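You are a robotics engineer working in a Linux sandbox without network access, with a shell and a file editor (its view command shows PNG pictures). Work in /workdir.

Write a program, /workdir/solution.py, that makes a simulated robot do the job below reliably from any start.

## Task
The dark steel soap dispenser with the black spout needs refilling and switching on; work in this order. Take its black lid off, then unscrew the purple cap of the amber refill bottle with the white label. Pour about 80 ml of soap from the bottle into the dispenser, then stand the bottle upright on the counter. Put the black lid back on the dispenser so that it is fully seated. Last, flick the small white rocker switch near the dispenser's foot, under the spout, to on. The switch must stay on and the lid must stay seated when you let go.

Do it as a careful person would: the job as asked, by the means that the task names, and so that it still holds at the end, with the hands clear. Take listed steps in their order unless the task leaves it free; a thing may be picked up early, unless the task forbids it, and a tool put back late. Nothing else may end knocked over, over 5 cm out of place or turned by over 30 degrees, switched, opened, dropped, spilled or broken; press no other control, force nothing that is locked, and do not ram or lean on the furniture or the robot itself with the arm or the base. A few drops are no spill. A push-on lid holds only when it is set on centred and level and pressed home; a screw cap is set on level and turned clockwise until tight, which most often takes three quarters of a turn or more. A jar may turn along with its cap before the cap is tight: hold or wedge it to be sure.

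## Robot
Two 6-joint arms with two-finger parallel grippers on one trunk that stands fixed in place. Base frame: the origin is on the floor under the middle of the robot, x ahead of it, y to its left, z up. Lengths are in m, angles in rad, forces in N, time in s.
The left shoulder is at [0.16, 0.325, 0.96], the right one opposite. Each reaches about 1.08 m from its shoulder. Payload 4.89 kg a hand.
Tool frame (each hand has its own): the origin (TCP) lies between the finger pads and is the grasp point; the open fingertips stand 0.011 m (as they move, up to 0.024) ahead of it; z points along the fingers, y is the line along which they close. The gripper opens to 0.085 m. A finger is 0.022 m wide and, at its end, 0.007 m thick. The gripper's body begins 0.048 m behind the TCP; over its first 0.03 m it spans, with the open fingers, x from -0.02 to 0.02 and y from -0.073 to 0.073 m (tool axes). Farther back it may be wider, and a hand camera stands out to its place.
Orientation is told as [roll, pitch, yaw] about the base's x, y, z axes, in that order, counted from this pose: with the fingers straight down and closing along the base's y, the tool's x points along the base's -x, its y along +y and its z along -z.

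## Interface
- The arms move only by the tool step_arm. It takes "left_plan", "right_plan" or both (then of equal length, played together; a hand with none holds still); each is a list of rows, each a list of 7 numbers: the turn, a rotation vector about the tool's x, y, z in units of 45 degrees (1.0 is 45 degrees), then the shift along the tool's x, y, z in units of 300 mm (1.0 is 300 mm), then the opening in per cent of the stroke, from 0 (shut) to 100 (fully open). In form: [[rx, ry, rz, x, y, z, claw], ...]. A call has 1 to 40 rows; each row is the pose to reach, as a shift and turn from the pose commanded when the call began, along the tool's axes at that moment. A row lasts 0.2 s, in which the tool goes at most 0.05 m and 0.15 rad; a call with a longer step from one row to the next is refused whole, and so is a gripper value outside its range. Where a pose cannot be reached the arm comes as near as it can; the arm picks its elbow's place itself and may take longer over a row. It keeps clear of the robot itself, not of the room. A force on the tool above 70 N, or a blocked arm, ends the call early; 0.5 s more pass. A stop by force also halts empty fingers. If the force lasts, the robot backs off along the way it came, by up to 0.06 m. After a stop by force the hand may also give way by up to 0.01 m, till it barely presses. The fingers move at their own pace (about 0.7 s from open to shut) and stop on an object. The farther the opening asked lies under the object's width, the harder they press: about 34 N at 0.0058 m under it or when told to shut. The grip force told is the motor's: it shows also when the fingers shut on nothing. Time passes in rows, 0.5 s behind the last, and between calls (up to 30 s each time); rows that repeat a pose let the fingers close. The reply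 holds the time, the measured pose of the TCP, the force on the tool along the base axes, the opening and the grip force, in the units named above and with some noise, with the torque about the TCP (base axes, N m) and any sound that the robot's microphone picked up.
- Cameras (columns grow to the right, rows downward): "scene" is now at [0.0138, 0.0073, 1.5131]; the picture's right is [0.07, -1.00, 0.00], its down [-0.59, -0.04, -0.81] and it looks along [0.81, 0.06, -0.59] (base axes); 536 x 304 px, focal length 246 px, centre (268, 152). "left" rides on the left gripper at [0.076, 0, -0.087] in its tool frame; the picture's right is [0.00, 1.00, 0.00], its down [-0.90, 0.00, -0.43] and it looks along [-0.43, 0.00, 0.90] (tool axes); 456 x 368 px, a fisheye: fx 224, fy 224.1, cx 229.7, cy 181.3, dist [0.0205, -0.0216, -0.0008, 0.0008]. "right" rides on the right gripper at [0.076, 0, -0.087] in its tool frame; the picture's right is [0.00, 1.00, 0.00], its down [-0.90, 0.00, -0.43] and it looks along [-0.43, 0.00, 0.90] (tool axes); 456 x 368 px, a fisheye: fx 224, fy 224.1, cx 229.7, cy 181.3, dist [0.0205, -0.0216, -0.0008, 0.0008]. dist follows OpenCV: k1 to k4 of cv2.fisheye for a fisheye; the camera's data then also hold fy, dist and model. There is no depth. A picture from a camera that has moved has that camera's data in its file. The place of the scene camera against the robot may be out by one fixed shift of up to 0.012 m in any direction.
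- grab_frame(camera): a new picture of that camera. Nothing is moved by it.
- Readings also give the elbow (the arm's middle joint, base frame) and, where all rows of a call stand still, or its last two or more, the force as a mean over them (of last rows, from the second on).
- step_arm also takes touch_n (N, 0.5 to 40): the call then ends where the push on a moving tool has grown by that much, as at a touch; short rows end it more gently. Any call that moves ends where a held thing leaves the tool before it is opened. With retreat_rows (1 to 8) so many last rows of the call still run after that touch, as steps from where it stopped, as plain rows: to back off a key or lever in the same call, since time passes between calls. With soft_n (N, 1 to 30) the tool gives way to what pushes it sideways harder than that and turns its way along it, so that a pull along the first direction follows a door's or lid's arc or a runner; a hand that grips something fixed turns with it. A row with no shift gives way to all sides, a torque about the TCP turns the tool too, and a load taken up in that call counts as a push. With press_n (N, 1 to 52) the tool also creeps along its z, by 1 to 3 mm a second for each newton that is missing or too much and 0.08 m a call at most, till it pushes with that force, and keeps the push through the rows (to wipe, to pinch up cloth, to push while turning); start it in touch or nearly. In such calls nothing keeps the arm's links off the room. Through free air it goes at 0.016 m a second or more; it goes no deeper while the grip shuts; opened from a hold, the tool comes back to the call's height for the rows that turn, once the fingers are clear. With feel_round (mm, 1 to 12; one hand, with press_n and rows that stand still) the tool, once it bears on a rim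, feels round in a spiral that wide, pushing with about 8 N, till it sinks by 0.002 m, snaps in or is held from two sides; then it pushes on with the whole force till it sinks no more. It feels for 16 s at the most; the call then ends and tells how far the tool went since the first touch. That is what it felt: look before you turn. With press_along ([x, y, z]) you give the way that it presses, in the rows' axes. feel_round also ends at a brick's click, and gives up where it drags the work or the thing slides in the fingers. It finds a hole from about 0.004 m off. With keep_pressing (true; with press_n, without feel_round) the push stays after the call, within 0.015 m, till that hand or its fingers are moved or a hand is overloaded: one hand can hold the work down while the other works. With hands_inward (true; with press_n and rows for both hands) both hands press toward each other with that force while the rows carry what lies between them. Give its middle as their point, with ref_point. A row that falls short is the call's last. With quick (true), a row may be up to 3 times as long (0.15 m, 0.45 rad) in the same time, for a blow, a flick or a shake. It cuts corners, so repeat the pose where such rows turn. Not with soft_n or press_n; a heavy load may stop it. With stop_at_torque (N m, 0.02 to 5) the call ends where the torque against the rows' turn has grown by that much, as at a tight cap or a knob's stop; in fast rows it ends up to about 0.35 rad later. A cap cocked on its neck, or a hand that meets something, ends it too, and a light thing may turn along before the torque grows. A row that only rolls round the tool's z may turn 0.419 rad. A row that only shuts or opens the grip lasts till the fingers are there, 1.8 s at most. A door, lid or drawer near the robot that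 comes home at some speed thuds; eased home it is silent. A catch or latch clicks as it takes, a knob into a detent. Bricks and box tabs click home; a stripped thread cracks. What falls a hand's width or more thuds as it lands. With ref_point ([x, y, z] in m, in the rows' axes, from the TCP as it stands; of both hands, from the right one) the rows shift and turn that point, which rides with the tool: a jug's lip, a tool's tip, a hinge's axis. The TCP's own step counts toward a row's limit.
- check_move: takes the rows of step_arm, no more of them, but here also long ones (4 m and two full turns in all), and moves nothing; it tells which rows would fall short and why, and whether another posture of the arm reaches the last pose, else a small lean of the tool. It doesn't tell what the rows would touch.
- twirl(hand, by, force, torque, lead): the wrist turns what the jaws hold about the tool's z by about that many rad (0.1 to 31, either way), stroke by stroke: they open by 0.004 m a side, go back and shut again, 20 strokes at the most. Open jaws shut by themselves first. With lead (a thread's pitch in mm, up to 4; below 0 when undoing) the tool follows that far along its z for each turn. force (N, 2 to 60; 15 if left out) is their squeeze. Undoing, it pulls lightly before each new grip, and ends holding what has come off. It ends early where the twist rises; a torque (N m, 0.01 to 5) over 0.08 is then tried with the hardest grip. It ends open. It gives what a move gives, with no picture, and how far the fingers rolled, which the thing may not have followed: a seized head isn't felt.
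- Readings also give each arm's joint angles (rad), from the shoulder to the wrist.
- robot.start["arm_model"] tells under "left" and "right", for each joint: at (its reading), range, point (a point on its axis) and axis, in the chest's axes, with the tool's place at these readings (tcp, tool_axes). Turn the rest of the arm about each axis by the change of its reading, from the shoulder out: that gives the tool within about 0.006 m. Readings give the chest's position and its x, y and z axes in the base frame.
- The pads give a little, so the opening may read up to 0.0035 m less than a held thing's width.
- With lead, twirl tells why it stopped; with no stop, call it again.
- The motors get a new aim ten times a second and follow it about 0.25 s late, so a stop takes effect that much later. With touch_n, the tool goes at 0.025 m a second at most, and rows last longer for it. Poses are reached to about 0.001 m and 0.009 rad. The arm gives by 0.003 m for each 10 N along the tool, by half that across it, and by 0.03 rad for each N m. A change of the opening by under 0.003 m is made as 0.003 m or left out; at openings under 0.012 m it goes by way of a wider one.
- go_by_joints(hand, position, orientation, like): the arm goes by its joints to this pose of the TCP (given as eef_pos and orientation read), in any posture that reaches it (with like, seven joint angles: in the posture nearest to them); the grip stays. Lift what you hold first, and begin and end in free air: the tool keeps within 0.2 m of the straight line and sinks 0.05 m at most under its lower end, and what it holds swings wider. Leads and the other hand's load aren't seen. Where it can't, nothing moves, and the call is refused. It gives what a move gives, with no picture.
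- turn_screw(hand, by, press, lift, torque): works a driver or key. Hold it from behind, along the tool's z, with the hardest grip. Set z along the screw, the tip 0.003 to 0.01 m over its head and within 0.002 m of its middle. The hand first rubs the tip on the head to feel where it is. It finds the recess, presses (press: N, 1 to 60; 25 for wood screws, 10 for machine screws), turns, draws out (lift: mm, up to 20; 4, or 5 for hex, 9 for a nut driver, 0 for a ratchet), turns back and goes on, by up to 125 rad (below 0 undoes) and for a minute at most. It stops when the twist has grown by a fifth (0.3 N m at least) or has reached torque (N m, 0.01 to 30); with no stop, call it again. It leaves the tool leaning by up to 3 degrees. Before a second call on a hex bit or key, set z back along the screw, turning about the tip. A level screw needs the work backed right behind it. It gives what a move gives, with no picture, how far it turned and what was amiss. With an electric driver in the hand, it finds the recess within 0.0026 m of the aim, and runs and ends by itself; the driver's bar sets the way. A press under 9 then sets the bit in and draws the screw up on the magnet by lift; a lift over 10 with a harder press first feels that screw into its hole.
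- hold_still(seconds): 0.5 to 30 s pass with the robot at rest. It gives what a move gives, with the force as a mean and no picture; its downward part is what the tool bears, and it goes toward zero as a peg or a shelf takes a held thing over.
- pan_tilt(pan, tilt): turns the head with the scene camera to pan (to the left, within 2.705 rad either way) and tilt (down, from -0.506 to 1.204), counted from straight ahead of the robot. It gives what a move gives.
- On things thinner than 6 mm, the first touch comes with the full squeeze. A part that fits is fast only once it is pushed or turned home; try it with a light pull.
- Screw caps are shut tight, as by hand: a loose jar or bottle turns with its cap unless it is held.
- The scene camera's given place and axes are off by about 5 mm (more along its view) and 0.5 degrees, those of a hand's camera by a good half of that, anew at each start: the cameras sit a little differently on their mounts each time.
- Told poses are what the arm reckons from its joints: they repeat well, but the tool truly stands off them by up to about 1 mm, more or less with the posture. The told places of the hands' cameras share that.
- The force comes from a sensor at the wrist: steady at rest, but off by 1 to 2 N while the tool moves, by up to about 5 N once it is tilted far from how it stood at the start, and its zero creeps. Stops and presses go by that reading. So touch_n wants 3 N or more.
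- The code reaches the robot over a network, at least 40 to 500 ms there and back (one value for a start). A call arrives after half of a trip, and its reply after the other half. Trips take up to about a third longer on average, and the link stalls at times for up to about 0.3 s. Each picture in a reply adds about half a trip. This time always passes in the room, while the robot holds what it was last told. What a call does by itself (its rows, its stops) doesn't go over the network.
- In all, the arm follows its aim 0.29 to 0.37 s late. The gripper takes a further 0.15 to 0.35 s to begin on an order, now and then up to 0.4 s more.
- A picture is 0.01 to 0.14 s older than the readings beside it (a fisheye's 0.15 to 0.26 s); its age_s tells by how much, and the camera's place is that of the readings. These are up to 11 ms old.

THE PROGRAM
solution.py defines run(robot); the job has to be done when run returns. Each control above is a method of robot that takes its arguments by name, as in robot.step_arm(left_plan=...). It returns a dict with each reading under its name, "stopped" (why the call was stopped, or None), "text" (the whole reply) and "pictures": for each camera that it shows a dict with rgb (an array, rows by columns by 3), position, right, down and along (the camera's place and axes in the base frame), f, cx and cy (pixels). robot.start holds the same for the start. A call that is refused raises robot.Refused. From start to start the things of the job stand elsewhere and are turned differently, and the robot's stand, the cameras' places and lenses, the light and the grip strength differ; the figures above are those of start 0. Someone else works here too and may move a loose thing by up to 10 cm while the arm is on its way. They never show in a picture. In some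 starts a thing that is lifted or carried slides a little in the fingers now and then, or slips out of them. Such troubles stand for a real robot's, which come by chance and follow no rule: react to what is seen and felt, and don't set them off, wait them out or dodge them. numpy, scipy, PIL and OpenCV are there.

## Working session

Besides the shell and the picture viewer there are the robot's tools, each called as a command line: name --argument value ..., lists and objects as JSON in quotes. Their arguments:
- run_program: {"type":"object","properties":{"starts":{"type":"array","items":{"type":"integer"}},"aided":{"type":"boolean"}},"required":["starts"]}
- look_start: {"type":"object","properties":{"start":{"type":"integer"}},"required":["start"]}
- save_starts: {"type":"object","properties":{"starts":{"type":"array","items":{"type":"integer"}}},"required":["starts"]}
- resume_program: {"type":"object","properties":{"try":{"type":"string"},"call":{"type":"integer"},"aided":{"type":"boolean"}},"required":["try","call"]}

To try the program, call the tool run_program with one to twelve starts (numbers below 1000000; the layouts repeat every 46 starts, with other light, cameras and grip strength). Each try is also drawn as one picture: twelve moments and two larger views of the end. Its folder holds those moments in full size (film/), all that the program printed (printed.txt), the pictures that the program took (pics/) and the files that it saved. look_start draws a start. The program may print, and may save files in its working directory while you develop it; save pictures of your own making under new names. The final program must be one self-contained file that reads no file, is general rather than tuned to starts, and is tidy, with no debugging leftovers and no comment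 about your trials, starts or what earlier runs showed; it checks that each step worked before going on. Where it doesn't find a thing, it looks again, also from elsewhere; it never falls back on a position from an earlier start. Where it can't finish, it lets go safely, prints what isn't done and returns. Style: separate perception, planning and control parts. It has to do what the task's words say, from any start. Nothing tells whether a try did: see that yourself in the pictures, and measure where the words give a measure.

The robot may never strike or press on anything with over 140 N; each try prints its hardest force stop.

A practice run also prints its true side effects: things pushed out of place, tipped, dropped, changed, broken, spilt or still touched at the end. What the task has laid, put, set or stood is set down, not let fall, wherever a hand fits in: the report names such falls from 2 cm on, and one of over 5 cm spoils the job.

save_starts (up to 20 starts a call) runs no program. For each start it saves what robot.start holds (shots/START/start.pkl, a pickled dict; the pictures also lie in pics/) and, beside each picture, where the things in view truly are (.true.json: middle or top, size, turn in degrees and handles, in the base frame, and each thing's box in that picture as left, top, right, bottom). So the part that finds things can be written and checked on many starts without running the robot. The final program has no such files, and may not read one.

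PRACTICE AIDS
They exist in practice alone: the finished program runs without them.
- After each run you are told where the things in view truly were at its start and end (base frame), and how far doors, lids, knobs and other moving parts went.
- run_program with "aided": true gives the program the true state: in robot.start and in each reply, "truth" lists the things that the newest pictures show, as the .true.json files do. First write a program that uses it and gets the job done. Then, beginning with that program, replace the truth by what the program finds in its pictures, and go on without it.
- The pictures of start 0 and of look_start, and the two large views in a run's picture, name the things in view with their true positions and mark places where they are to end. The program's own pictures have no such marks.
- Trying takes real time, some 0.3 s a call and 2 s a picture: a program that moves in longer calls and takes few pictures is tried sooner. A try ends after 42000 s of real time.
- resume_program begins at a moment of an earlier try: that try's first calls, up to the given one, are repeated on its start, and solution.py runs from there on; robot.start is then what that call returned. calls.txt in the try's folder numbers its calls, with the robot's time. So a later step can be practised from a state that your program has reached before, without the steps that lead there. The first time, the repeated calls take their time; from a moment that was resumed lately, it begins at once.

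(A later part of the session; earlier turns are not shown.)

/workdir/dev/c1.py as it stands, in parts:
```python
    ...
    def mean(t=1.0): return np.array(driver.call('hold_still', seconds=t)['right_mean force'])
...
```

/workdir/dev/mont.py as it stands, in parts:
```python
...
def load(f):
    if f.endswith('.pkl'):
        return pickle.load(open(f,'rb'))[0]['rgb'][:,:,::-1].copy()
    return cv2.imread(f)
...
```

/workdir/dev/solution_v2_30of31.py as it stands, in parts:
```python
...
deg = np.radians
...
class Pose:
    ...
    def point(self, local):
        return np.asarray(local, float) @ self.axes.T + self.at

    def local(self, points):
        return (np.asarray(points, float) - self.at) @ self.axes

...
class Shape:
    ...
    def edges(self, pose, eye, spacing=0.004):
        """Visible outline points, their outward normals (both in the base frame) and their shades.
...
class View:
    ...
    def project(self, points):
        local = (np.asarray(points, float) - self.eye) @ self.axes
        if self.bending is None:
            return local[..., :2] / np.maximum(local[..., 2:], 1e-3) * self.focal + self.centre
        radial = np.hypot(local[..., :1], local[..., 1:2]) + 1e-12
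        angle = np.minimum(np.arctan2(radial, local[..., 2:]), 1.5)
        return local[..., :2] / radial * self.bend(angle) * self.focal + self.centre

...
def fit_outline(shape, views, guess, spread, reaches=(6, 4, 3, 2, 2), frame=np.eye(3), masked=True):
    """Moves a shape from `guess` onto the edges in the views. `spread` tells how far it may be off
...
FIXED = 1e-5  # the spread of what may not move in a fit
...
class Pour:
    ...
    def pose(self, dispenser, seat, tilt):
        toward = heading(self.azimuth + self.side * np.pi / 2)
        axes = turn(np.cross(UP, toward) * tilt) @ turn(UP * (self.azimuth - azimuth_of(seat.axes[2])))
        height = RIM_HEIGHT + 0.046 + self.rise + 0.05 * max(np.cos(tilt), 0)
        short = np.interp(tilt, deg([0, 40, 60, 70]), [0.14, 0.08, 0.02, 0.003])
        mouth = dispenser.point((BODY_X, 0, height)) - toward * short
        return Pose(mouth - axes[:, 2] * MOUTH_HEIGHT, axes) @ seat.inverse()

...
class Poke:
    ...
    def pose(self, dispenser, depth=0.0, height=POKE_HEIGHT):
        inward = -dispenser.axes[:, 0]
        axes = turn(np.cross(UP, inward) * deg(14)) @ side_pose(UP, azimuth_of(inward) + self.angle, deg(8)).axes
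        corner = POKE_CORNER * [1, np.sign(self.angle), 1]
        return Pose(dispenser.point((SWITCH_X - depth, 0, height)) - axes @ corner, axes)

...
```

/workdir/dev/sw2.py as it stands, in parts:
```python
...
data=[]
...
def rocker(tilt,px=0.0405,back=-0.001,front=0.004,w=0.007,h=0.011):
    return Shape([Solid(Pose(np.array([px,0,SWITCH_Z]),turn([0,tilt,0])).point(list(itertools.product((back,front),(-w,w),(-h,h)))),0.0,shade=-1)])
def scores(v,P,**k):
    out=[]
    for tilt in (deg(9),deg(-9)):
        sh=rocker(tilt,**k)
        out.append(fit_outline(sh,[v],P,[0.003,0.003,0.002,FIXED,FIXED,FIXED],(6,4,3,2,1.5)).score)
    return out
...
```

```bash
cd /workdir/dev; cat probehead.py; echo -------; cat probe3.py; echo ------; cat probe4.py; echo ------; cat mont3.py; echo -----; cat wrap.py; echo ----; cat dd.sh; cat dry.py
```

```text
import pickle as _pk
_OUT = []
def _snap(job, robot, tag):
    d = job.driver; r = robot.grab_frame(camera=RIGHT); tool = d.pose(RIGHT); P = job.scene.places["dispenser"]
    _OUT.append(dict(tag=tag, pic=dict(r["pictures"][RIGHT]), tool=(tool.at, tool.axes), width=d.width(RIGHT), time=d.reading['time'],
                     mount=np.median(d.mounts[RIGHT], axis=0), place=(P.at, P.axes), truth=r.get("truth")))
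-------

import pickle as _pk
_OUT = []
def _snap(job, robot, tag):
    d = job.driver; r = robot.grab_frame(camera=RIGHT); tool = d.pose(RIGHT); P = job.scene.places["dispenser"]
    _OUT.append(dict(tag=tag, pic=dict(r["pictures"][RIGHT]), tool=(tool.at, tool.axes), width=d.width(RIGHT), time=d.reading['time'],
                     mount=np.median(d.mounts[RIGHT], axis=0), place=(P.at, P.axes), truth=r.get("truth")))
def run(robot):
    job = Job(robot); job.find_things()
    park0 = Hands.park
    def park(self, hand):
        if hand == RIGHT and job.switched and not _OUT:
            d = job.driver; _snap(job, robot, 'out')
            d.move(RIGHT, d.pose(RIGHT).backed(0.06)); _snap(job, robot, 'far')
        park0(self, hand)
    Hands.park = park
    job.switch_on()
    _pk.dump(_OUT, open('sw.pkl', 'wb'))
    job.give_up()
------

import pickle as _pk
_OUT = []
def _snap(job, robot, tag):
    d = job.driver; r = robot.grab_frame(camera=RIGHT); tool = d.pose(RIGHT); P = job.scene.places["dispenser"]
    _OUT.append(dict(tag=tag, pic=dict(r["pictures"][RIGHT]), tool=(tool.at, tool.axes), width=d.width(RIGHT), time=d.reading['time'],
                     mount=np.median(d.mounts[RIGHT], axis=0), place=(P.at, P.axes), truth=r.get("truth")))

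def run(robot):
    job = Job(robot); job.find_things()
    park0, poke0, P = Hands.park, Job.poke_switch, []
    def poked(self, poke, *a):
        P.append(poke); return poke0(self, poke, *a)
    Job.poke_switch = poked
    def park(self, hand):
        if hand == RIGHT and job.switched and not _OUT:
            d = job.driver; D = job.scene.places["dispenser"]; poke = P[-1]; ready = poke.ready(D); far = ready.backed(0.13)
            print(np.degrees(poke.angle))
            d.move(RIGHT, far); _snap(job, robot, 'first')
            d.wait(5); _snap(job, robot, 'wait')
            near = poke.pose(D, -0.004)
            for tag, pose, dwell in [('b70', ready.backed(.07), 3), ('b50', ready.backed(.05), 3), ('b30', ready.backed(.03), 3), ('b15', ready.backed(.015), 3), ('near', near, 3), ('ready', ready, 3), ('-18', poke.pose(D, -.018), 3), ('-18 long', poke.pose(D, -.018), 10), ('-40', poke.pose(D, -.04), 3)]:
                d.move(RIGHT, pose.backed(0.07)); d.move(RIGHT, pose); d.wait(dwell); d.move(RIGHT, pose.backed(0.07)); d.move(RIGHT, far); _snap(job, robot, tag)
        park0(self, hand)
    Hands.park = park
    job.switch_on()
    _pk.dump(_OUT, open('sw.pkl', 'wb'))
------
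import pickle,glob,sys,numpy as np,cv2
sys.path.insert(0,'/workdir')
import solution as S
from PIL import Image
tiles=[]
for f in sorted(glob.glob(f'/workdir/runs/{sys.argv[1]}_*/sw.pkl')):
    for o in pickle.load(open(f,'rb')):
        v=S.View(o['pic']); P=S.Pose(*o['place']); t=P.point((0.08,0,0.0)); c=v.project(t); r=int(224*0.06/np.linalg.norm(t-v.eye))
        im=cv2.resize(cv2.getRectSubPix(np.ascontiguousarray(o['pic']['rgb']),(2*r,2*r),(float(c[0]),float(c[1]))),(240,240),interpolation=cv2.INTER_CUBIC)
        im=(255*(im/255.)**0.7).astype(np.uint8)
        tiles.append(cv2.putText(im,f.split('/')[-2][9:]+' '+str(o['tag']),(2,14),0,0.5,(255,255,0),1))
n=int(sys.argv[2]); tiles+=[tiles[0]*0]*(-len(tiles)%n)
Image.fromarray(np.vstack([np.hstack(tiles[i:i+n]) for i in range(0,len(tiles),n)])).save('/workdir/dev/sw.png')
-----


# ---------------- dev wrapper ----------------
import pickle as _pk, traceback as _tb, time as _tm, os as _os
_LOG = open('log.txt', 'w')
_T = {}; _VIEWS = []; _ST = {'n': 0, 't': 0, 'fit': Match(None, 0, 0)}
def log(*a):
    _LOG.write(f"[{_ST['n']} {_ST['t']:.0f}] " + ' '.join(str(x) for x in a) + '\n'); _LOG.flush()
def _r(v, k=1000, d=1): return np.round(np.asarray(v, float) * k, d).tolist()
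_NAMES = {'dispenser': 'sensor soap dispenser', 'bottle': 'soap refill bottle', 'lid': 'dispenser lid', 'cap': 'bottle cap'}
class _Proxy:
    def __init__(s, robot):
        s.r = robot; s.Refused = robot.Refused; s.start = robot.start; s.note(robot.start)
    def note(s, reply):
        for t in reply.get('truth') or []:
            old = _T.get(t['name'])
            if old and t['name'] in _NAMES.values() and np.linalg.norm(np.subtract(t['centre'], old['centre'])) > 0.003 and t['name'] not in _ST.get('held', ()):
                log('   moved', t['name'], _r(np.subtract(t['centre'], old['centre']), d=0), t.get('yaw'), old.get('yaw'))
            _T[t['name']] = t
        _ST['fresh'] = [t['name'] for t in reply.get('truth') or []]
    def __getattr__(s, name):
        def f(**kw):
            _ST['n'] += 1
            reply = getattr(s.r, name)(**kw); s.note(reply); _ST['t'] = reply.get('time', _ST['t'])
            ex = [l for l in reply['text'].split('\n') if l.startswith(('heard',))]
            if (reply.get('stopped') and 'as much as was asked' not in reply['stopped']) or ex or name == 'twirl': log('   ', name, str(reply.get('stopped'))[:90], ex, reply['text'].split('\n')[0][:200] if name == 'twirl' else '')
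            return reply
        return f
def _true(name):
    key = _NAMES.get(name) or next((k for k in _T if 'cap' in k), None)
    t = _T.get(key)
    if not t: return None
    c = np.array(t['centre'], float)
    if name == 'dispenser':
        yaw = np.radians(t['yaw'] - 90); c = c - 0.0375 * heading(yaw); c[2] -= 0.086
        return Pose.standing(c, yaw)
    return Pose.standing(c - UP * {'bottle': 0.099, 'lid': 0.007, 'cap': 0.008}[name], np.radians(t.get('yaw', 0) - 90))
def _err(name, pose):
    t = _true(name)
    if t is None: return ''
    mid = {'bottle': 0.099}.get(name, 0)
    return f"err {_r(pose.point(UP * mid) - t.at - UP * mid)} yaw {_r(wrap(pose.yaw - t.yaw), 57.3) if name in ('dispenser', 'lid') else ''} lean {_r(pose.lean, 57.3)}"
_fit = fit_outline
def fit_outline(*a, **k):
    m = _fit(*a, **k)
    if len(a[1]) == 1 and (len(a) < 5 or len(a[4]) != 4) or 'fit' not in _ST: _ST['fit'] = m
    return m
_view = Driver.view
def _v(self, camera):
    v = _view(self, camera)
    _VIEWS.append(dict(n=_ST['n'], camera=camera, tool=v.tool and (v.tool.at, v.tool.axes), width=v.width, mount=np.median(self.mounts[camera], axis=0) if camera in OTHER else None, truth=dict(_T), step=_ST.get('step'), pic=_ST['pic']))
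    return v
_vi = View.__init__
def _vinit(self, picture, *a, **k):
    _ST['pic'] = dict(picture); _vi(self, picture, *a, **k)
View.__init__ = _vinit
Driver.view = _v
def _hook(cls, name, after):
    f = getattr(cls, name)
    def g(self, *a, **k):
        t0 = _tm.process_time()
        try: r = f(self, *a, **k)
        except Setback as e:
            name in ('track', 'recover') and log(name, [x for x in a if isinstance(x, str)], 'SETBACK', e, 'score', _r(_ST['fit'].score, 1, 2), f'v{len(_VIEWS) - 1}'); raise
        after(self, r, _tm.process_time() - t0, *a, **k); return r
    setattr(cls, name, g)
def _tag(*t):
    if _VIEWS: _VIEWS[-1].setdefault('tags', []).append(t)
def _tracked(s, r, dt, name, hand, *a, **k):
    log('track', name, hand, f"v{len(_VIEWS) - 1} s {_ST['fit'].score:.2f} sh {_ST['fit'].shown:.2f}", _err(name, r), f'{dt:.1f}s' if dt > 1 else ''); _tag('track', name, r.at, r.axes)
_look = Scene.look_about
def _la(s, name, hand, view, match):
    r = _look(s, name, hand, view, match); log('about', name, hand, f'v{len(_VIEWS) - 3} {match.score:.2f} -> {r.score:.2f}', _r(r.pose.at - s.places[name].at, d=0)); return r
Scene.look_about = _la
_hook(Scene, 'track', _tracked)
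_held = fit_held
def fit_held(name, shape, view, expected):
    m = _held(name, shape, view, expected); _ST['fit'] = m; d = expected.gap_to(m.pose)
    if d[0] > .003 or d[1] > .04: log('SLID', name, _r(view.tool.axes.T @ (m.pose.at - expected.at)), _r(d[1], 57.3), f's {m.score:.2f}')
    return m
def _checked(s, r, dt, hand, *a, **k):
    p = s.driver.pose(hand) @ r.seat; _ST['held'] = (_NAMES.get(r.name), {'bottle': 'bottle cap', 'dispenser': 'dispenser lid'}.get(r.name))
    log('load', r.name, f"v{len(_VIEWS) - 1} s {_ST['fit'].score:.2f} sh {_ST['fit'].shown:.2f} w {s.driver.width(hand)}", _err(r.name, p), 'seat', _r(r.seat.at)); _tag('load', r.name, p.at, p.axes)
_hook(Scene, 'check_load', _checked)
_hook(Scene, 'survey', lambda s, r, dt, *a, **k: log('survey', [(n, _err(n, p)) for n, p in s.places.items()], f'{dt:.1f}s'))
_hook(Hands, 'set_down', lambda s, r, dt, hand, place, *a, **k: log('set down', hand, _r(place.at, 1, 3), _r(place.yaw, 57.3, 0), 'F', _r(s.driver.force(hand), 1), f'{dt:.1f}s'))
_hook(Hands, 'close', lambda s, r, dt, hand, name, *a, **k: log('close', hand, name, s.driver.width(hand), 'z', _r(s.driver.pose(hand).axes[:, 2], 1, 2), 'x', _r(s.driver.pose(hand).axes[:, 0], 1, 2), 'F', _r(s.driver.force(hand), 1)))
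_hook(Hands, 'bear_down', lambda s, r, dt, hand, n, *a, **k: log('bear', n, _r(s.driver.force(hand), 1), _r(s.driver.pose(hand).at[2])))
_hook(Hands, 'release', lambda s, r, dt, *a, **k: _ST.update(held=()))
_hook(Hands, 'travel', lambda s, r, dt, hand, *a, **k: dt > 2 and log('travel', hand, f'{dt:.1f}s'))
_hook(Job, 'gauge_soap', lambda s, r, dt, *a, **k: log('gauge', _r(r[0]), _r(r[1], 1), f'v{len(_VIEWS) - 1}'))
_hook(Job, 'tip_bottle', lambda s, r, dt, tilt, **k: log('tipped', _r(tilt, 57.3)))
def _state(job):
    s = job.scene; P = lambda p: (p.at, p.axes)
    return dict(start={k: v for k, v in job.driver.robot.start.items() if k in ('arm_model', 'chest position')}, mounts={h: list(m) for h, m in job.driver.mounts.items()}, opening=dict(job.driver.opening),
                places={n: P(p) for n, p in s.places.items()}, loads={h: l and (l.name, P(l.seat)) for h, l in s.loads.items()},
                counter=s.counter and dict(s.counter.__dict__), shapes={n: next(k for k, v in globals().items() if v is sh and k.isupper()) for n, sh in s.shapes.items()},
                live=s.sensor_live, job={k: (('P', *P(v)) if isinstance(v, Pose) else v) for k, v in job.__dict__.items() if isinstance(v, (float, int, np.ndarray, type(None), Pose))}, tools={h: P(job.driver.pose(h)) for h in OTHER})
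_hook(Hands, 'find', lambda s, r, dt, name, *a, **k: log('find', name, r, f"s {_ST['fit'].score:.2f}", _err(name, s.scene.places[name]) if r else ''))
_hook(Job, 'recover', lambda s, r, dt, *a, **k: (log('recovered'), _ST.update(held=())))
_hook(Job, 'poke_switch', lambda s, r, dt, p, n, h, **k: log('poke', _r(p.angle, 57.3, 0), n, h, r))
_hook(Job, 'carry_dispenser', lambda s, r, dt, p, **k: log('carried disp to', _r(p.at - s.home.at, d=0), _r(wrap(p.yaw - s.home.yaw), 57.3, 0)))
_steps = Job.steps
def _dsteps(job):
    def wrapped(step):
        def g():
            _ST['step'] = step.__name__; log('==', step.__name__); _ST.setdefault('states', []).append((_ST['n'], step.__name__, _state(job)))
            try: return step()
            except Exception as e:
                log('SETBACK', e, '' if isinstance(e, Setback) else _tb.format_exc()[-400:], [l.name for l in _tb.extract_tb(e.__traceback__) if l.name not in 'g f require'][-4:]); _ST['states'].append((_ST['n'], 'setback', _state(job))); raise
        g.__name__ = step.__name__; g.__doc__ = step.__doc__
        return g
    return [wrapped(s) for s in _steps(job)][_ST.get('skip', 0):]
Job.steps = _dsteps
SETBACKS_ALLOWED = 3
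_run = run
def run(robot):
    try: _run(_Proxy(robot))
    except Exception: print(_tb.format_exc()[-100:]); log('\n'.join(l for l in _tb.format_exc().split('\n') if '^' not in l and 'File' not in l and 'f(self' not in l))
    finally: _pk.dump(dict(views=_VIEWS, states=_ST.get('states')), open('data.pkl', 'wb'))
----
#!/bin/bash
# dd.sh seeds
cd /workdir/dev; (python3 dry.py "range(0,46,2)" "$1" > d1.txt 2>&1 & python3 dry.py "range(1,46,2)" "$1" > d2.txt 2>&1; wait); cat d1.txt d2.txt | sort -n -k1,1 -s
"""dry run with perfect perception: python3 dry.py first last [nudge seeds]"""
exec(open('/workdir/dev/lib.py').read())
import traceback, types
STATES=pickle.load(open('/workdir/dev/states.pkl','rb'))
VERB=os.environ.get('V')
class Sim:
    def __init__(s,n,seed):
        st=STATES[n]; s.rng=np.random.default_rng(seed*100+n); s.out=[]; s.rows=0
        s.W,s.tools,_=world_of(st); s.C=s.W.counter
        s.true=dict(s.W.things); s.true['bottle']=Pose.standing(s.true['bottle'].at,st['byaw'])
        s.held={LEFT:None,RIGHT:None}; s.w={LEFT:WIDE_OPEN,RIGHT:WIDE_OPEN}; s.level=.034
        s.nudge_at=int(s.rng.integers(0,9)) if seed else -1; s.napp=0; s.worst={}
        s.home=s.true['dispenser']
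    def log(s,*a): s.out.append(' '.join(str(x) for x in a)); VERB and print(*a)
    def nudge(s,name):
        if any(h and h[0]==name for h in s.held.values()): return False
        W=s.job.scene.world
        for _ in range(100):
            d=s.rng.uniform(.04,.10)*heading(s.rng.uniform(0,7)); p=s.true[name].shifted(d)
            b=placed(CARRIED[name],p); others=np.vstack(list(W.bulk.values()))
            if s.C.room_at(p.at)>FOOT_RADIUS[name]+.005 and (s.C.distance(b[:,:3])[1]-b[:,3]).min()>0.0 and all((distance_to(k,q,b[:,:3])-b[:,3]).min()>.01 for k,q in s.true.items() if k!=name) and (cdist(b[:,:3],others[:,:3])-b[:,3:]-others[:,3]).min()>.02:
                s.true[name]=p; s.log(f'NUDGE {name} {np.round(d[:2],2)}')
                if name=='dispenser' and s.step!='put_dispenser_back': s.home=s.home.shifted(d)
                return True
class FDriver(Driver):
    def __init__(d,sim): d.s=sim; d.sounds=set(); d.opening=dict(sim.w); d.reading={'stopped':None,'text':'still held'}
    def call(d,*a,**k): return d.reading
    def pose(d,h): return d.s.tools[h]
    def width(d,h): return d.s.w[h]
    def force(d,h): return np.zeros(3)
    def view(d,c): return types.SimpleNamespace(eye=d.s.tools[c].point(CAMERA_AT) if c in OTHER else None)
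    def grip(d,h,o):
        d.opening[h]=o; d.s.w[h]=o
        if o>.08: d.s.held[h]=None
        return o
    def play(d,h,poses,**o):
        s=d.s; assert len(poses)<=40
        for p in poses:
            j=s.W.arms[h].joints(p)
            if j is None or s.W.arms[h].slack(j)<-.002: s.log('SHORT',h,j is None or round(s.W.arms[h].slack(j),3),[f.name for f in traceback.extract_stack()][-5:-1]); return True
            s.tools[h]=p; s.rows+=1
            if s.held[h]:
                name,seat=s.held[h]; q=p@seat
                if name in s.true or name in('lid','cap'): s.true[name]=q
                if 'touch_n' in o and (q.at[2] if q.lean<1 else q.point(ring(LID_RADII,LID_HEIGHT))[:,2].min())<s.C.level+1e-4 and poses[-1].at[2]<poses[0].at[2]:
                    s.true[name]=Pose.standing(s.C.under(q).at+(q.lean>1)*.025*unit(q.axes[:,2]*[1,1,0])+np.r_[s.rng.normal(0,.001,2),0],q.yaw); return False
            b=s.W.arms[h].balls(j,p,s.w[h]); P,r=b[:,:3],b[:,3]
            g={'clutter':(s.C.distance(P)[1]-r).min()}
            for k,q in s.true.items():
                if not(s.held[h] and s.held[h][0]==k) and not (k=='bottle' and q.lean>.1) and not (k=='lid' and q.at[2]>1) and not(k=='cap' and q.at[2]>1): g[k]=(distance_to(k,q,P)-r)[:-4].min()
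            for k,v in g.items():
                if v<-.004 and v<s.worst.get((h,k),(0,))[0]: s.worst[h,k]=(round(float(v),3),s.step,[f.name for f in traceback.extract_stack() if f.name not in('play','follow','move','try_travel','travel')][-1])
        return True
class FScene(Scene):
    def view(c,camera,target): return c.driver.view(camera)
    def search(c,name,views,middle,reach): return Match(c.driver.s.true[name],.8,1) if name in c.driver.s.true and c.driver.s.true[name].at[2]<.9 else Match(Pose(middle),0,0)
    def fit_standing(c,name,views,guess,*a,**k): return c.search(name,views,guess.at,0)
    def track(c,name,hand,close=False):
        s=c.driver.s; t=s.true[name]
        if name=='lid' and abs(wrap(t.yaw-c.places[name].yaw))>2: t=s.true[name]=t.turned(UP*np.pi)
        c.places[name]=c.counter.under(Pose.standing(t.at+s.rng.normal(0,.0007,3),0 if name in('bottle','cap') else t.yaw+s.rng.normal(0,.005))); c.seen_in[name]=[c.driver.view(hand)]; return c.places[name]
    def check_load(c,h): return c.loads[h]
class FHands(Hands):
    def approach(h,hand,name,*a,**k):
        s=h.driver.s; s.napp+=1
        if s.napp>s.nudge_at>=0 and s.nudge(name): s.nudge_at=-1
        return Hands.approach(h,hand,name,*a,**k)
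    def close(h,hand,name,place):
        s=h.driver.s; h.driver.opening[hand]=0; s.w[hand]=GRIP_WIDTH[name]
        if name not in s.true: s.true[name]=place
        s.held[hand]=(name,s.tools[hand].inverse()@s.true[name])
        h.scene.loads[hand]=Load(name,s.tools[hand].inverse()@place)
    def bear_down(h,*a): pass
    def lower(h,hand,far):
        if far!=LID_PULL: Hands.lower(h,hand,far)
    def lay_aside(h,hand,*a,**k):
        s=h.driver.s
        if os.environ.get('DROP') and not hasattr(s,'dropped') and h.scene.loads[hand].name=='lid':
            s.dropped=True; d=s.true['dispenser']
            while True:
                p=Pose.standing(d.at+s.rng.uniform(.08,.28)*heading(deg(s.rng.uniform(20,230))),s.rng.uniform(0,7))
                if s.C.room_at(p.at)>.03 and all(distance_to(k,q,p.at[None])[0]>.036 for k,q in s.true.items() if k!='lid'): break
            s.true['lid']=p; s.held[hand]=None; s.w[hand]=0; s.log('NUDGE-drop',p.at[:2].round(2),round(float(s.C.room_at(p.at)),3)); raise Setback('dropped')
        Hands.lay_aside(h,hand,*a,**k)
    def set_down(h,hand,place):
        was=h.driver.s.true[h.scene.loads[hand].name]; Hands.set_down(h,hand,place); n=h.scene.loads[hand].name
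        if n in('bottle','dispenser') or VERB: t=h.driver.s.true[n]; h.driver.s.log(f'{n[0]}({100*np.linalg.norm((t.at-was.at)[:2]):.0f},{57.3*wrap(t.yaw-was.yaw):.0f})' if not VERB else f'set {n} {t.at}')
class FJob(Job):
    def __init__(j,sim):
        Driver_,Scene_,Hands_=Driver,Scene,Hands; G=globals()
        G.update(Driver=lambda r:FDriver(sim),Scene=FScene,Hands=FHands)
        try: Job.__init__(j,types.SimpleNamespace(start=STATES[0]['start']))
        finally: G.update(Driver=Driver_,Scene=Scene_,Hands=Hands_)
        j.s=sim; sim.job=j; j.scene.arms=sim.W.arms
    def find_things(j):
        "find"
        j.scene.counter=j.s.C
        for k,p in j.s.W.things.items(): j.scene.put(k,p)
        j.home=j.left_at=j.scene.places['dispenser']; j.bottle_home=j.scene.places['bottle'].at
    def press_lid(j,offset):
        g=j.scene.places['dispenser']@LID_SEAT@j.scene.loads[LEFT].seat.inverse(); require(j.driver.pose(LEFT).gap_to(g)[0]<.04,'not over'); j.driver.move(LEFT,g); j.s.true.pop('lid'); j.s.held[LEFT]=None; return True
    def poke_switch(j,poke,*a,**k): j.driver.move(RIGHT,poke.ready(j.scene.places['dispenser'])); j.switched=True; j.s.log(f'poke{57.3*poke.angle:.0f}'); return True
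    def right_bottle(j,pour):
        if j.tilt_reached: j.s.level=.007
        Job.right_bottle(j,pour)
    def steps(j):
        def wrapped(step):
            def g():
                j.s.step=step.__name__; j.s.log('|'+step.__name__[:4]); t0=time.process_time()
                try: step()
                except Exception as e:
                    j.s.log('SETBACK',str(e).replace('there is ','') if isinstance(e,Setback) else traceback.format_exc()[-500:],[f.name for f in traceback.extract_tb(e.__traceback__)][-4:-1:2]); j.s.bad=j.s.bad or (j.scene.world,dict(j.s.tools),dict(j.scene.loads),j); raise
                if time.process_time()-t0>8: j.s.log(f'{time.process_time()-t0:.0f}s')
            g.__doc__=step.__doc__; return g
        return [wrapped(s) for s in Job.steps(j)]
def shows_inside(view,bottle): return abs(wrap(azimuth_of(view.eye-bottle.at)-SIM.true['bottle'].yaw-deg(270)))>deg(72)
def measure_level(sightings,highest): return SIM.level,(5. if SIM.level>.01 else 1.)
def is_capped(*a): return False
def is_upturned(*a):
    first=not hasattr(SIM,'turned'); SIM.turned=True
    if first and os.environ.get('FLIP'): SIM.log('NUDGE-flip'); return True
    return False
_Job=Job
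def dry(n,seed=0,allowed=2):
    global SIM,SETBACKS_ALLOWED,print
    SIM=Sim(n,seed); SIM.bad=None; SETBACKS_ALLOWED=allowed
    src=open('/workdir/dev/parts/l_job.py').read(); ns={**globals(),'Job':lambda r:FJob(SIM),'print':lambda t:SIM.log('FAILED')}
    exec(src[src.index('def run(robot)'):],ns); ns['run'](None)
    d=SIM.true['dispenser'].gap_to(SIM.home)
    if d[0]>.02 or d[1]>.2: SIM.log('AWAY',np.round(d,2))
    return SIM
if __name__=='__main__' and len(sys.argv)>1:
    quiet=os.environ.get('Q')
    for seed in eval(sys.argv[2]) if len(sys.argv)>2 else [0]:
        for n in eval(sys.argv[1]):
            s=dry(n,seed); t=' '.join(s.out)
            if not quiet or s.worst or any(k in t for k in('FAILED','SHORT','AWAY','0s')) or t.count('SETBACK')>t.count('NUDGE'): print(n,seed,s.rows,t.replace('|find |take','')[:int(quiet or 420)],s.worst or '',flush=True)
```

```bash
cd /workdir/dev; cat parts/h_arms.py
```

```text
# ======================================================================================
# Planning: the arms and what they may run into
# ======================================================================================

LEFT, RIGHT = "left", "right"
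OTHER = {LEFT: RIGHT, RIGHT: LEFT}
CAMERA_AT, CAMERA_TILT = np.array([0.076, 0.0, -0.087]), 0.445
MARGIN = 0.006  # the least clearance that a planned pose must have


def side_pose(at, azimuth, dip):
    """The tool pointing along an azimuth, dipped a little, with its camera on top."""
    return Pose(np.asarray(at, float), axes_along(heading(azimuth) * np.cos(dip) - UP * np.sin(dip), UP))


def overhead_pose(at, camera_azimuth, lean=0.0):
    """The tool pointing down, or leaning toward the side that its camera is on."""
    return Pose(np.asarray(at, float), axes_along(-UP, heading(camera_azimuth)) @ turn([0, lean, 0]))


def viewing_pose(target, azimuth, slant, distance):
    """An overhead tool pose whose camera looks at a point along an azimuth, slanting from the vertical."""
    axes = overhead_pose(np.zeros(3), azimuth + np.pi, CAMERA_TILT - slant).axes
    sight = heading(azimuth) * np.sin(slant) - UP * np.cos(slant)
    return Pose(np.asarray(target) - sight * distance - axes @ CAMERA_AT, axes)


def side_viewing_pose(target, azimuth, slant, distance):
    """The same sight with the camera on top of the tool."""
    axes = side_pose(UP, azimuth, np.pi / 2 - slant - CAMERA_TILT).axes
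    sight = heading(azimuth) * np.sin(slant) - UP * np.cos(slant)
    return Pose(np.asarray(target) - sight * distance - axes @ CAMERA_AT, axes)


class Arm:
    """Closed-form kinematics of one arm, elbow up. The right wrist is flipped so that its links
    lie above the tool in a grasp from the side."""

    def __init__(self, start, hand):
        model = start["arm_model"][hand]
        points, axes = np.array(model["point"]), np.array(model["axis"])
        self.side = 1.0 if hand == RIGHT else -1.0
        self.base = points[0] + start["chest position"]
        self.range = np.array(model["range"])
        self.upper = np.linalg.norm(np.cross(points[3] - points[1], axes[1]))
        self.lower = np.linalg.norm(np.cross(points[4] - points[3], axes[1]))
        self.offset = abs((points[5] - points[0]) @ axes[1])
        self.drop = abs((points[6] - points[5]) @ axes[5])
        self.length = abs((model["tcp"] - points[5]) @ axes[6])

    def bearing(self, point):
        return azimuth_of(point - self.base)

    def joints(self, pose):
        """The seven joint readings at a pose, or None if it is out of reach."""
        z = pose.axes[:, 2]
        wrist = pose.at - z * self.length - self.base
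        radius = np.hypot(wrist[0], wrist[1])
        if radius < 1.7 * self.offset:
            return None
        swing = azimuth_of(wrist) - self.side * np.arcsin(self.offset / radius)
        ahead, inward = heading(swing), self.side * heading(swing + np.pi / 2)
        bend = -self.side * np.arccos(np.clip(z @ inward, -1, 1))
        pitch = np.arctan2(self.side * (z @ ahead), self.side * z[2])
        link = np.cos(pitch) * ahead - np.sin(pitch) * UP
        out, up = (wrist - link * self.drop) @ ahead, wrist[2] - link[2] * self.drop
        cosine = (out ** 2 + up ** 2 - self.upper ** 2 - self.lower ** 2) / (2 * self.upper * self.lower)
        if abs(cosine) > 1:
            return None
        elbow = np.arccos(cosine)
        lift = np.arctan2(out, up) - np.arctan2(self.lower * np.sin(elbow), self.upper + self.lower * cosine)
        middle = self.range[4].mean()
        roll = self.side * np.arctan2(link @ pose.axes[:, 1], -link @ pose.axes[:, 0])
        return np.array([self.side * swing, lift, 0, elbow, middle + wrap(lift + elbow - pitch - middle), bend, roll])

    def frames(self, joints):
        """The tool's pose, and the arm's tubes as (from, to, radius)."""
        swing, lift, _, elbow, nod, bend, roll = joints
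        ahead, inward = heading(self.side * swing), self.side * heading(self.side * swing + np.pi / 2)
        pitch = lift + elbow - nod
        link = np.cos(pitch) * ahead - np.sin(pitch) * UP
        middle = self.base + self.upper * (np.sin(lift) * ahead + np.cos(lift) * UP)
        first = middle + self.lower * (np.sin(lift + elbow) * ahead + np.cos(lift + elbow) * UP)
        second = first + inward * self.offset
        third = second + link * self.drop
        z = inward * np.cos(bend) - (np.sin(pitch) * ahead + np.cos(pitch) * UP) * np.sin(bend)
        tubes = [(middle, first - 0.01 * unit(first - middle), 0.058),
                 (first - 0.025 * inward, second, 0.047),
                 (second - 0.025 * link, third, 0.047),
                 (third - 0.025 * z, third + (self.length - 0.105) * z, 0.044)]
        return Pose(third + z * self.length, axes_along(z, turn(z * self.side * roll) @ -link)), tubes

    def slack(self, joints):
        """How far the arm is from a stretched elbow, a joint's stop, and a straight or folded wrist, as a length."""
        span = np.sqrt(self.upper ** 2 + self.lower ** 2 + 2 * self.upper * self.lower * np.cos(joints[3]))
        to_stops = np.minimum(joints - self.range[:, 0], self.range[:, 1] - joints)[[0, 1, 4, 5, 6]].min()
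        to_wrist_limits = min(abs(joints[5]) - deg(12), deg(143) - abs(joints[5]))
        return min(self.upper + self.lower - span - 0.001, 0.05 * to_stops, 0.1 * to_wrist_limits)

    def balls(self, joints, pose, width):
        """Balls (x, y, z, radius) that fill the arm; the last four are the fingers."""
        links = [np.linspace([*a, radius], [*b, radius], count)
                 for (a, b, radius), count in zip(self.frames(joints)[1], (13, 6, 6, 6))]
        tip, half = finger_reach(width), width / 2
        camera = [(0.084, 0, -0.102, 0.031), (0.05, 0, -0.115, 0.02)]
        palm = [(-0.035, 0, -0.096, 0.017), (-0.025, 0.025, -0.096, 0.017), (-0.025, -0.025, -0.096, 0.017)]
        inner_link = np.linspace((0.013, -0.083), (half + 0.008, tip - 0.051), 5)[2:]
        hand = camera + palm + [(x, side * y, z, 0.01) for x in (-0.012, 0.012) for side in (-1, 1)
                                for y, z in inner_link]
        for y, z, radius in ((0.02, -0.075, 0.022), (0.04 + 0.2 * width, -0.066, 0.018),
                             (half + 0.014, tip - 0.056, 0.016),
                             (half + 0.005, tip - 0.032, 0.011), (half + 0.004, tip - 0.011, 0.011)):
            hand += [(0, y, z, radius), (0, -y, z, radius)]
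        return np.vstack(links + [placed(np.array(hand), pose)])


def placed(balls, pose):
    return np.column_stack([pose.point(balls[:, :3]), balls[:, 3]])


def foot_balls(radii, x=0.0, size=0.007):
    return [(*point, size) for point in ring(np.subtract(radii, size), size, x, count=8)]


# What each thing fills where it stands, as slabs: (x of the middle, half length, half width, rounding, bottom, top).
SLABS = {
    "dispenser": [(BODY_X, 0, 0, BODY_RADIUS, 0, RIM_HEIGHT + LID_HEIGHT),
                  (0.07, 0.036, 0.014, 0.003, 0.146, SPOUT_TOP),
                  (0.04, 0.002, 0.01, 0.004, 0.015, RIM_HEIGHT)],
    "bottle": [(0, 0, 0, BOTTLE_RADIUS, 0, 0.152), (0, 0, 0, 0.022, 0, CAP_TOP)],
    "beam": [(0.092, 0.02, 0.01, 0.005, 0, RIM_HEIGHT)],  # where the live sensor would see a hand
    "lid": [(0, 0, 0, LID_RADII[1], 0, LID_HEIGHT)],
    "cap": [(0, 0, 0, CAP_RADIUS, 0, CAP_TOP - CAP_BOTTOM)],
}
# What it fills when carried, as balls in its own frame.
CARRIED = {
    "dispenser": np.array([(BODY_X, 0, z, BODY_RADIUS) for z in (0.04, 0.07, 0.1, 0.13)]
                          + foot_balls([BODY_RADIUS], BODY_X)
                          + [(x, 0, 0.162, 0.019) for x in (0.05, 0.072, 0.094)]),
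    "bottle": np.array([(0, 0, z, BOTTLE_RADIUS) for z in (0.04, 0.07, 0.1, 0.13)] + foot_balls([BOTTLE_RADIUS])
                       + [(0, 0, 0.166, 0.021), (0, 0, 0.19, 0.014)]),
    "lid": np.array(foot_balls(LID_RADII)),
    "cap": np.array(foot_balls([CAP_RADIUS])),
}
FOOT_RADIUS = {"dispenser": 0.046, "bottle": BOTTLE_RADIUS, "lid": LID_RADII[1], "cap": CAP_RADIUS}


def distance_to(name, pose, points):
    x, y, z = pose.local(points).T
    gaps = []
    for middle, length, width, rounding, bottom, top in SLABS[name]:
        level = np.hypot(np.maximum(np.abs(x - middle) - length, 0), np.maximum(np.abs(y) - width, 0)) - rounding
        gaps.append(np.hypot(np.maximum(level, 0), np.maximum(np.maximum(bottom - z, z - top), 0)))
    return np.min(gaps, axis=0)


def detours(start, goal, sidesteps):
    """Corners of ways between two poses, the plainest first: straight, backing off, over things, stepping aside."""
    def over(first, last, rise):
        if rise is None:
            return [first, last]
        top = max(first.at[2], last.at[2]) + rise
        return [first, first.raised(top - first.at[2]), last.raised(top - last.at[2]), last]

    def extra_length(way):
        back_out, back_in, rise = way
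        return back_out + back_in + (-0.01 if rise is None else 2 * rise)

    ways = itertools.product((0, 0.05, 0.1, 0.16), (0, 0.05, 0.1, 0.16), (None, 0, 0.03, 0.07, 0.12, 0.18))
    for back_out, back_in, rise in sorted(ways, key=extra_length):
        yield over(start.backed(back_out), goal.backed(back_in), rise)
    dice = np.random.default_rng(0)
    for size in np.linspace(0.3, 1, sidesteps):
        first, last = (end.shifted(size * dice.uniform([-0.15, -0.15, -0.03], [0.15, 0.15, 0.1])
                                   * (dice.random() < 0.7)) for end in (start, goal))
        yield over(first, last, None if dice.random() < 0.5 else 0.2 * size * dice.random())


@dataclass(frozen=True)
class Load:
    name: str
    seat: Pose  # the thing's pose in the tool's frame


@dataclass(frozen=True)
class World:
    """All that planning knows. `things` are those that stand free; `bulk` is the balls that each arm fills."""
    arms: dict
    counter: Counter
    things: dict
    bulk: dict = field(default_factory=dict)
    allowance: float = 0.0  # is added to every clearance
    barred: tuple = ()  # grasps on the way to which a hand has met something

    def having(self, **poses):
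        """The same world with things put elsewhere, or taken out by None."""
        return replace(self, things={name: pose for name, pose in {**self.things, **poses}.items() if pose is not None})

    def without_arms(self):
        return replace(self, bulk={})

    def with_arm(self, hand, poses, width, load=None):
        """The same world with an arm filling all of some poses."""
        balls = np.vstack([self.balls(hand, pose, width, load) for pose in poses])
        return replace(self, bulk={**self.bulk, hand: balls})

    def balls(self, hand, pose, width, load=None):
        joints = self.arms[hand].joints(pose)
        own = np.zeros((0, 4)) if joints is None else self.arms[hand].balls(joints, pose, width)
        return np.vstack([placed(CARRIED[load.name], pose @ load.seat), own]) if load else own

    def clearance(self, hand, poses, width, load=None, touching=(), enough=MARGIN):
        """The least room that an arm has over some poses; it stops early once that is under `enough`.
        The fingers may come as near as they like to the things named in `touching`, and a load to the bare counter."""
        least, arm, others = np.inf, self.arms[hand], self.bulk.get(OTHER[hand], ())
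        first = len(CARRIED[load.name]) if load else 0
        for pose in poses:
            joints = arm.joints(pose)
            if joints is None:
                return -1.0
            balls = self.balls(hand, pose, width, load)
            points, radii = balls[:, :3], balls[:, 3]
            over_top, from_clutter = self.counter.distance(points) - radii
            gaps = [arm.slack(joints), over_top[first:-4 if touching else None].min(), from_clutter.min()]
            for name, place in self.things.items():
                gaps.append((distance_to(name, place, points) - radii)[:-4 if name in touching else None].min())
            if len(others):
                gaps.append((cdist(points, others[:, :3]) - radii[:, None] - others[:, 3]).min() - 0.005)
            least = min(least, min(gaps) + self.allowance)
            if least < enough:
                break
        return least

    def spots_for(self, name, wish, clear_of=(), step=0.02, overhang=-0.012):
        """Places on bare counter where a thing can stand clear of the others and of some balls,
        the nearest and least crowded first."""
        spots = grid_round(np.r_[wish[:2], self.counter.level], 0.6, step)
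        spots = spots[self.counter.room_at(spots) >= FOOT_RADIUS[name] - overhang]
        crowding = np.maximum(FOOT_RADIUS[name] + 0.04 - self.counter.distance(spots)[1], 0)
        for spot in spots[np.argsort(np.linalg.norm(spots - wish, axis=1) + 3 * crowding)]:
            own = placed(CARRIED[name][np.abs(CARRIED[name][:, 0]) < BODY_RADIUS], Pose(spot))
            gaps = [(distance_to(other, pose, own[:, :3]) - own[:, 3]).min()
                    for other, pose in self.things.items() if other != name]
            if len(clear_of):
                gaps.append((cdist(own[:, :3], clear_of[:, :3]) - own[:, 3:] - clear_of[:, 3]).min())
            if min(gaps, default=1.0) >= 0.025:
                yield spot

    def route(self, hand, start, goal, width, load=None, touching=(), stride=0.035):
        """Poses that lead to a goal through free space, giving things a wide berth if possible, else a narrow one."""
        ends = [self.clearance(hand, [pose], width, load, touching) for pose in (start, goal)]
        if ends[1] < 0:
            return None
        for wanted, sidesteps in ((0.018, 0), (MARGIN, 400)):
            needed = min(wanted, min(ends) - 0.002)
            for corners in detours(start, goal, sidesteps):
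                path = self.join(hand, [start, *corners, goal], stride)
                if path and self.keeps_clear(hand, path, width, load, touching, needed, wanted):
                    return path
        return None

    def keeps_clear(self, hand, path, width, load, touching, near_ends, between):
        middle = [pose for pose in path if min(pose.gap_to(end)[0] for end in (path[0], path[-1])) > 0.07]
        return (self.clearance(hand, middle, width, load, touching, between) >= between
                and self.clearance(hand, path, width, load, touching, near_ends) >= near_ends)

    def join(self, hand, corners, stride):
        """Straight legs between corners; the wrist rolls the long way round where the short way meets its stop."""
        arm, path = self.arms[hand], [corners[0]]
        for corner in corners[1:]:
            before, after = arm.joints(path[-1]), arm.joints(corner)
            if before is None or after is None:
                return None
            stops = [corner]
            if abs(after[6] - before[6]) > 2.0:
                stops = [Pose(path[-1].at + (corner.at - path[-1].at) * part,
                              arm.frames(before + (after - before) * part)[0].axes)
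                         for part in (0.25, 0.5, 0.75)] + stops
            for stop in stops:
                if max(path[-1].gap_to(stop)) > 1e-5:
                    path += path[-1].line_to(stop, stride)
        return path
```

```bash
cd /workdir/dev; cat > sw3.py <<'E'
exec(open('sw2.py').read().split("if __name__")[0])
r=np.array([scores(v,P,h=0.010) for _,on,v,P in data]); on=np.array([d[1] for d in data]); dist=np.array([np.linalg.norm(v.eye-P.point((0.045,0,0.03))) for _,_,v,P in data])
right=np.where(on,r[:,1],r[:,0]); wrong=np.where(on,r[:,0],r[:,1])
print(len(data),on.sum(),'right min',right.min().round(2),'margin',np.sort(right-wrong)[:8].round(2))
for i in np.argsort(right-wrong)[:10]: print(data[i][0],on[i],r[i].round(2),dist[i].round(3))
for lo,hi in((0,.17),(.17,.2),(.2,.24),(.24,1)):
    m=(dist>=lo)&(dist<hi)
    if m.any(): print(lo,hi,m.sum(),on[m].sum(),right[m].min().round(2),(right-wrong)[m].min().round(2),(right-wrong)[m].mean().round(2))
E
python3 sw3.py
```

```text
167 29 right min 0.19 margin [-0.19 -0.05  0.15  0.19  0.19  0.2   0.21  0.23]
051_start147 after True [0.37 0.19] 0.174
051_start147 after True [0.41 0.36] 0.16
025_start9 False [0.54 0.4 ] 0.2
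051_start147 before False [0.48 0.29] 0.173
052_start460004 out True [0.49 0.69] 0.198
051_start147 before False [0.48 0.29] 0.16
051_start414017 after True [0.32 0.53] 0.162
029_start4 False [0.69 0.46] 0.197
053_start158 b30 True [0.49 0.72] 0.255
053_start158 b50 True [0.45 0.68] 0.254
0 0.17 79 11 0.36 -0.05 0.36
0.17 0.2 35 4 0.19 -0.19 0.34
0.2 0.24 39 0 0.54 0.15 0.4
0.24 1 14 14 0.68 0.23 0.36
```

```bash
cd /workdir/dev; cat > sw4.py <<'E'
exec(open('sw2.py').read().split("if __name__")[0])
from PIL import Image
tiles=[]
for name,on,v,P in data:
    if name.startswith('051_start147') or name.startswith('051_start414017'):
        t=P.point((0.045,0,0.03)); c=v.project(t); r=int(224*0.03/np.linalg.norm(t-v.eye))
        im=cv2.resize(cv2.getRectSubPix(np.ascontiguousarray(v.rgb),(2*r,2*r),(float(c[0]),float(c[1]))),(320,320),interpolation=cv2.INTER_CUBIC)
        im=(255*(im/255.)**0.7).astype(np.uint8).copy()
        for tilt,col in((9,(255,0,0)),(-9,(0,255,0))):
            sh=rocker(deg(tilt),h=.01); m=fit_outline(sh,[v],P,[0.003,0.003,0.002,FIXED,FIXED,FIXED],(6,4,3,2,1.5))
            pts=sh.edges(m.pose,v.eye,0.001)[0]
            for p in (v.project(pts)-c+r)*160/r: cv2.circle(im,tuple(int(x) for x in p),1,col,-1)
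            print(name,tilt,round(m.score,2),round(m.shown,2),(P.local(m.pose.at)*1000).round(1))
        tiles.append(cv2.putText(im,name[4:],(2,14),0,0.5,(255,255,0),1))
n=4; tiles+=[tiles[0]*0]*(-len(tiles)%n)
Image.fromarray(np.vstack([np.hstack(tiles[i:i+n]) for i in range(0,len(tiles),n)])).save('/workdir/dev/sw.png')
for o in pickle.load(open(glob.glob('/workdir/runs/051_start147/sw.pkl')[0],'rb')): print(o['tag'],[t for t in o['truth'] if 'switch' in t['name']])
E
python3 sw4.py
```

```text
051_start147 before 9 0.48 1.0 [-0.7 -0.4  0.3]
051_start147 before -9 0.29 1.0 [ 0.1 -0.8  0.4]
051_start147 before 9 0.48 1.0 [-1.1 -1.   0.6]
051_start147 before -9 0.29 1.0 [-0.3 -0.6  0.3]
051_start147 after 9 0.37 1.0 [-2.4  0.1  0.5]
051_start147 after -9 0.19 1.0 [ 1.4 -1.1  0.2]
051_start147 after 9 0.41 1.0 [-2.2 -0.   0.5]
051_start147 after -9 0.36 1.0 [-1.9  1.4 -0.3]
051_start414017 before 9 0.72 1.0 [ 0.1 -1.1  0.4]
051_start414017 before -9 0.38 1.0 [-1.6 -1.4  0.9]
051_start414017 before 9 0.74 1.0 [ 0.1 -0.9  0.3]
051_start414017 before -9 0.35 1.0 [-1.9 -1.2  0.8]
051_start414017 after 9 0.73 1.0 [-0.8 -0.3  0.3]
051_start414017 after -9 0.35 1.0 [ 1.3 -0.1 -0.3]
051_start414017 after 9 0.73 1.0 [-0.8 -0.2  0.3]
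051_start414017 after -9 0.38 1.0 [ 1.2  0.4 -0.4]
051_start414017 after 9 0.32 1.0 [-2.4  0.5  0.4]
051_start414017 after -9 0.53 1.0 [-4.4  0.7  0.9]
051_start414017 after 9 0.31 1.0 [-2.4 -1.8  1.2]
051_start414017 after -9 0.59 1.0 [-4.7  1.   0.9]
before [{'name': 'dispenser switch', 'centre': [0.792, 0.197, 0.906], 'handles': [[0.79, 0.2, 0.911]], 'moves': 'turns', 'axis': [0.85, 0.52, 0.0], 'pivot': [0.793, 0.195, 0.906], 'now': -9.0, 'shut_open': [-9.0, 9.0]}]
before [{'name': 'dispenser switch', 'centre': [0.792, 0.197, 0.905], 'handles': [[0.79, 0.2, 0.911]], 'moves': 'turns', 'axis': [0.85, 0.52, 0.0], 'pivot': [0.793, 0.195, 0.906], 'now': -9.0, 'shut_open': [-9.0, 9.0]}]
after [{'name': 'dispenser switch', 'centre': [0.794, 0.194, 0.905], 'handles': [[0.793, 0.196, 0.912]], 'moves': 'turns', 'axis': [0.85, 0.52, 0.0], 'pivot': [0.795, 0.192, 0.905], 'now': 9.0, 'shut_open': [-9.0, 9.0]}]
after [{'name': 'dispenser switch', 'centre': [0.794, 0.194, 0.905], 'handles': [[0.793, 0.196, 0.912]], 'moves': 'turns', 'axis': [0.85, 0.52, 0.0], 'pivot': [0.795, 0.192, 0.905], 'now': 9.0, 'shut_open': [-9.0, 9.0]}]
```

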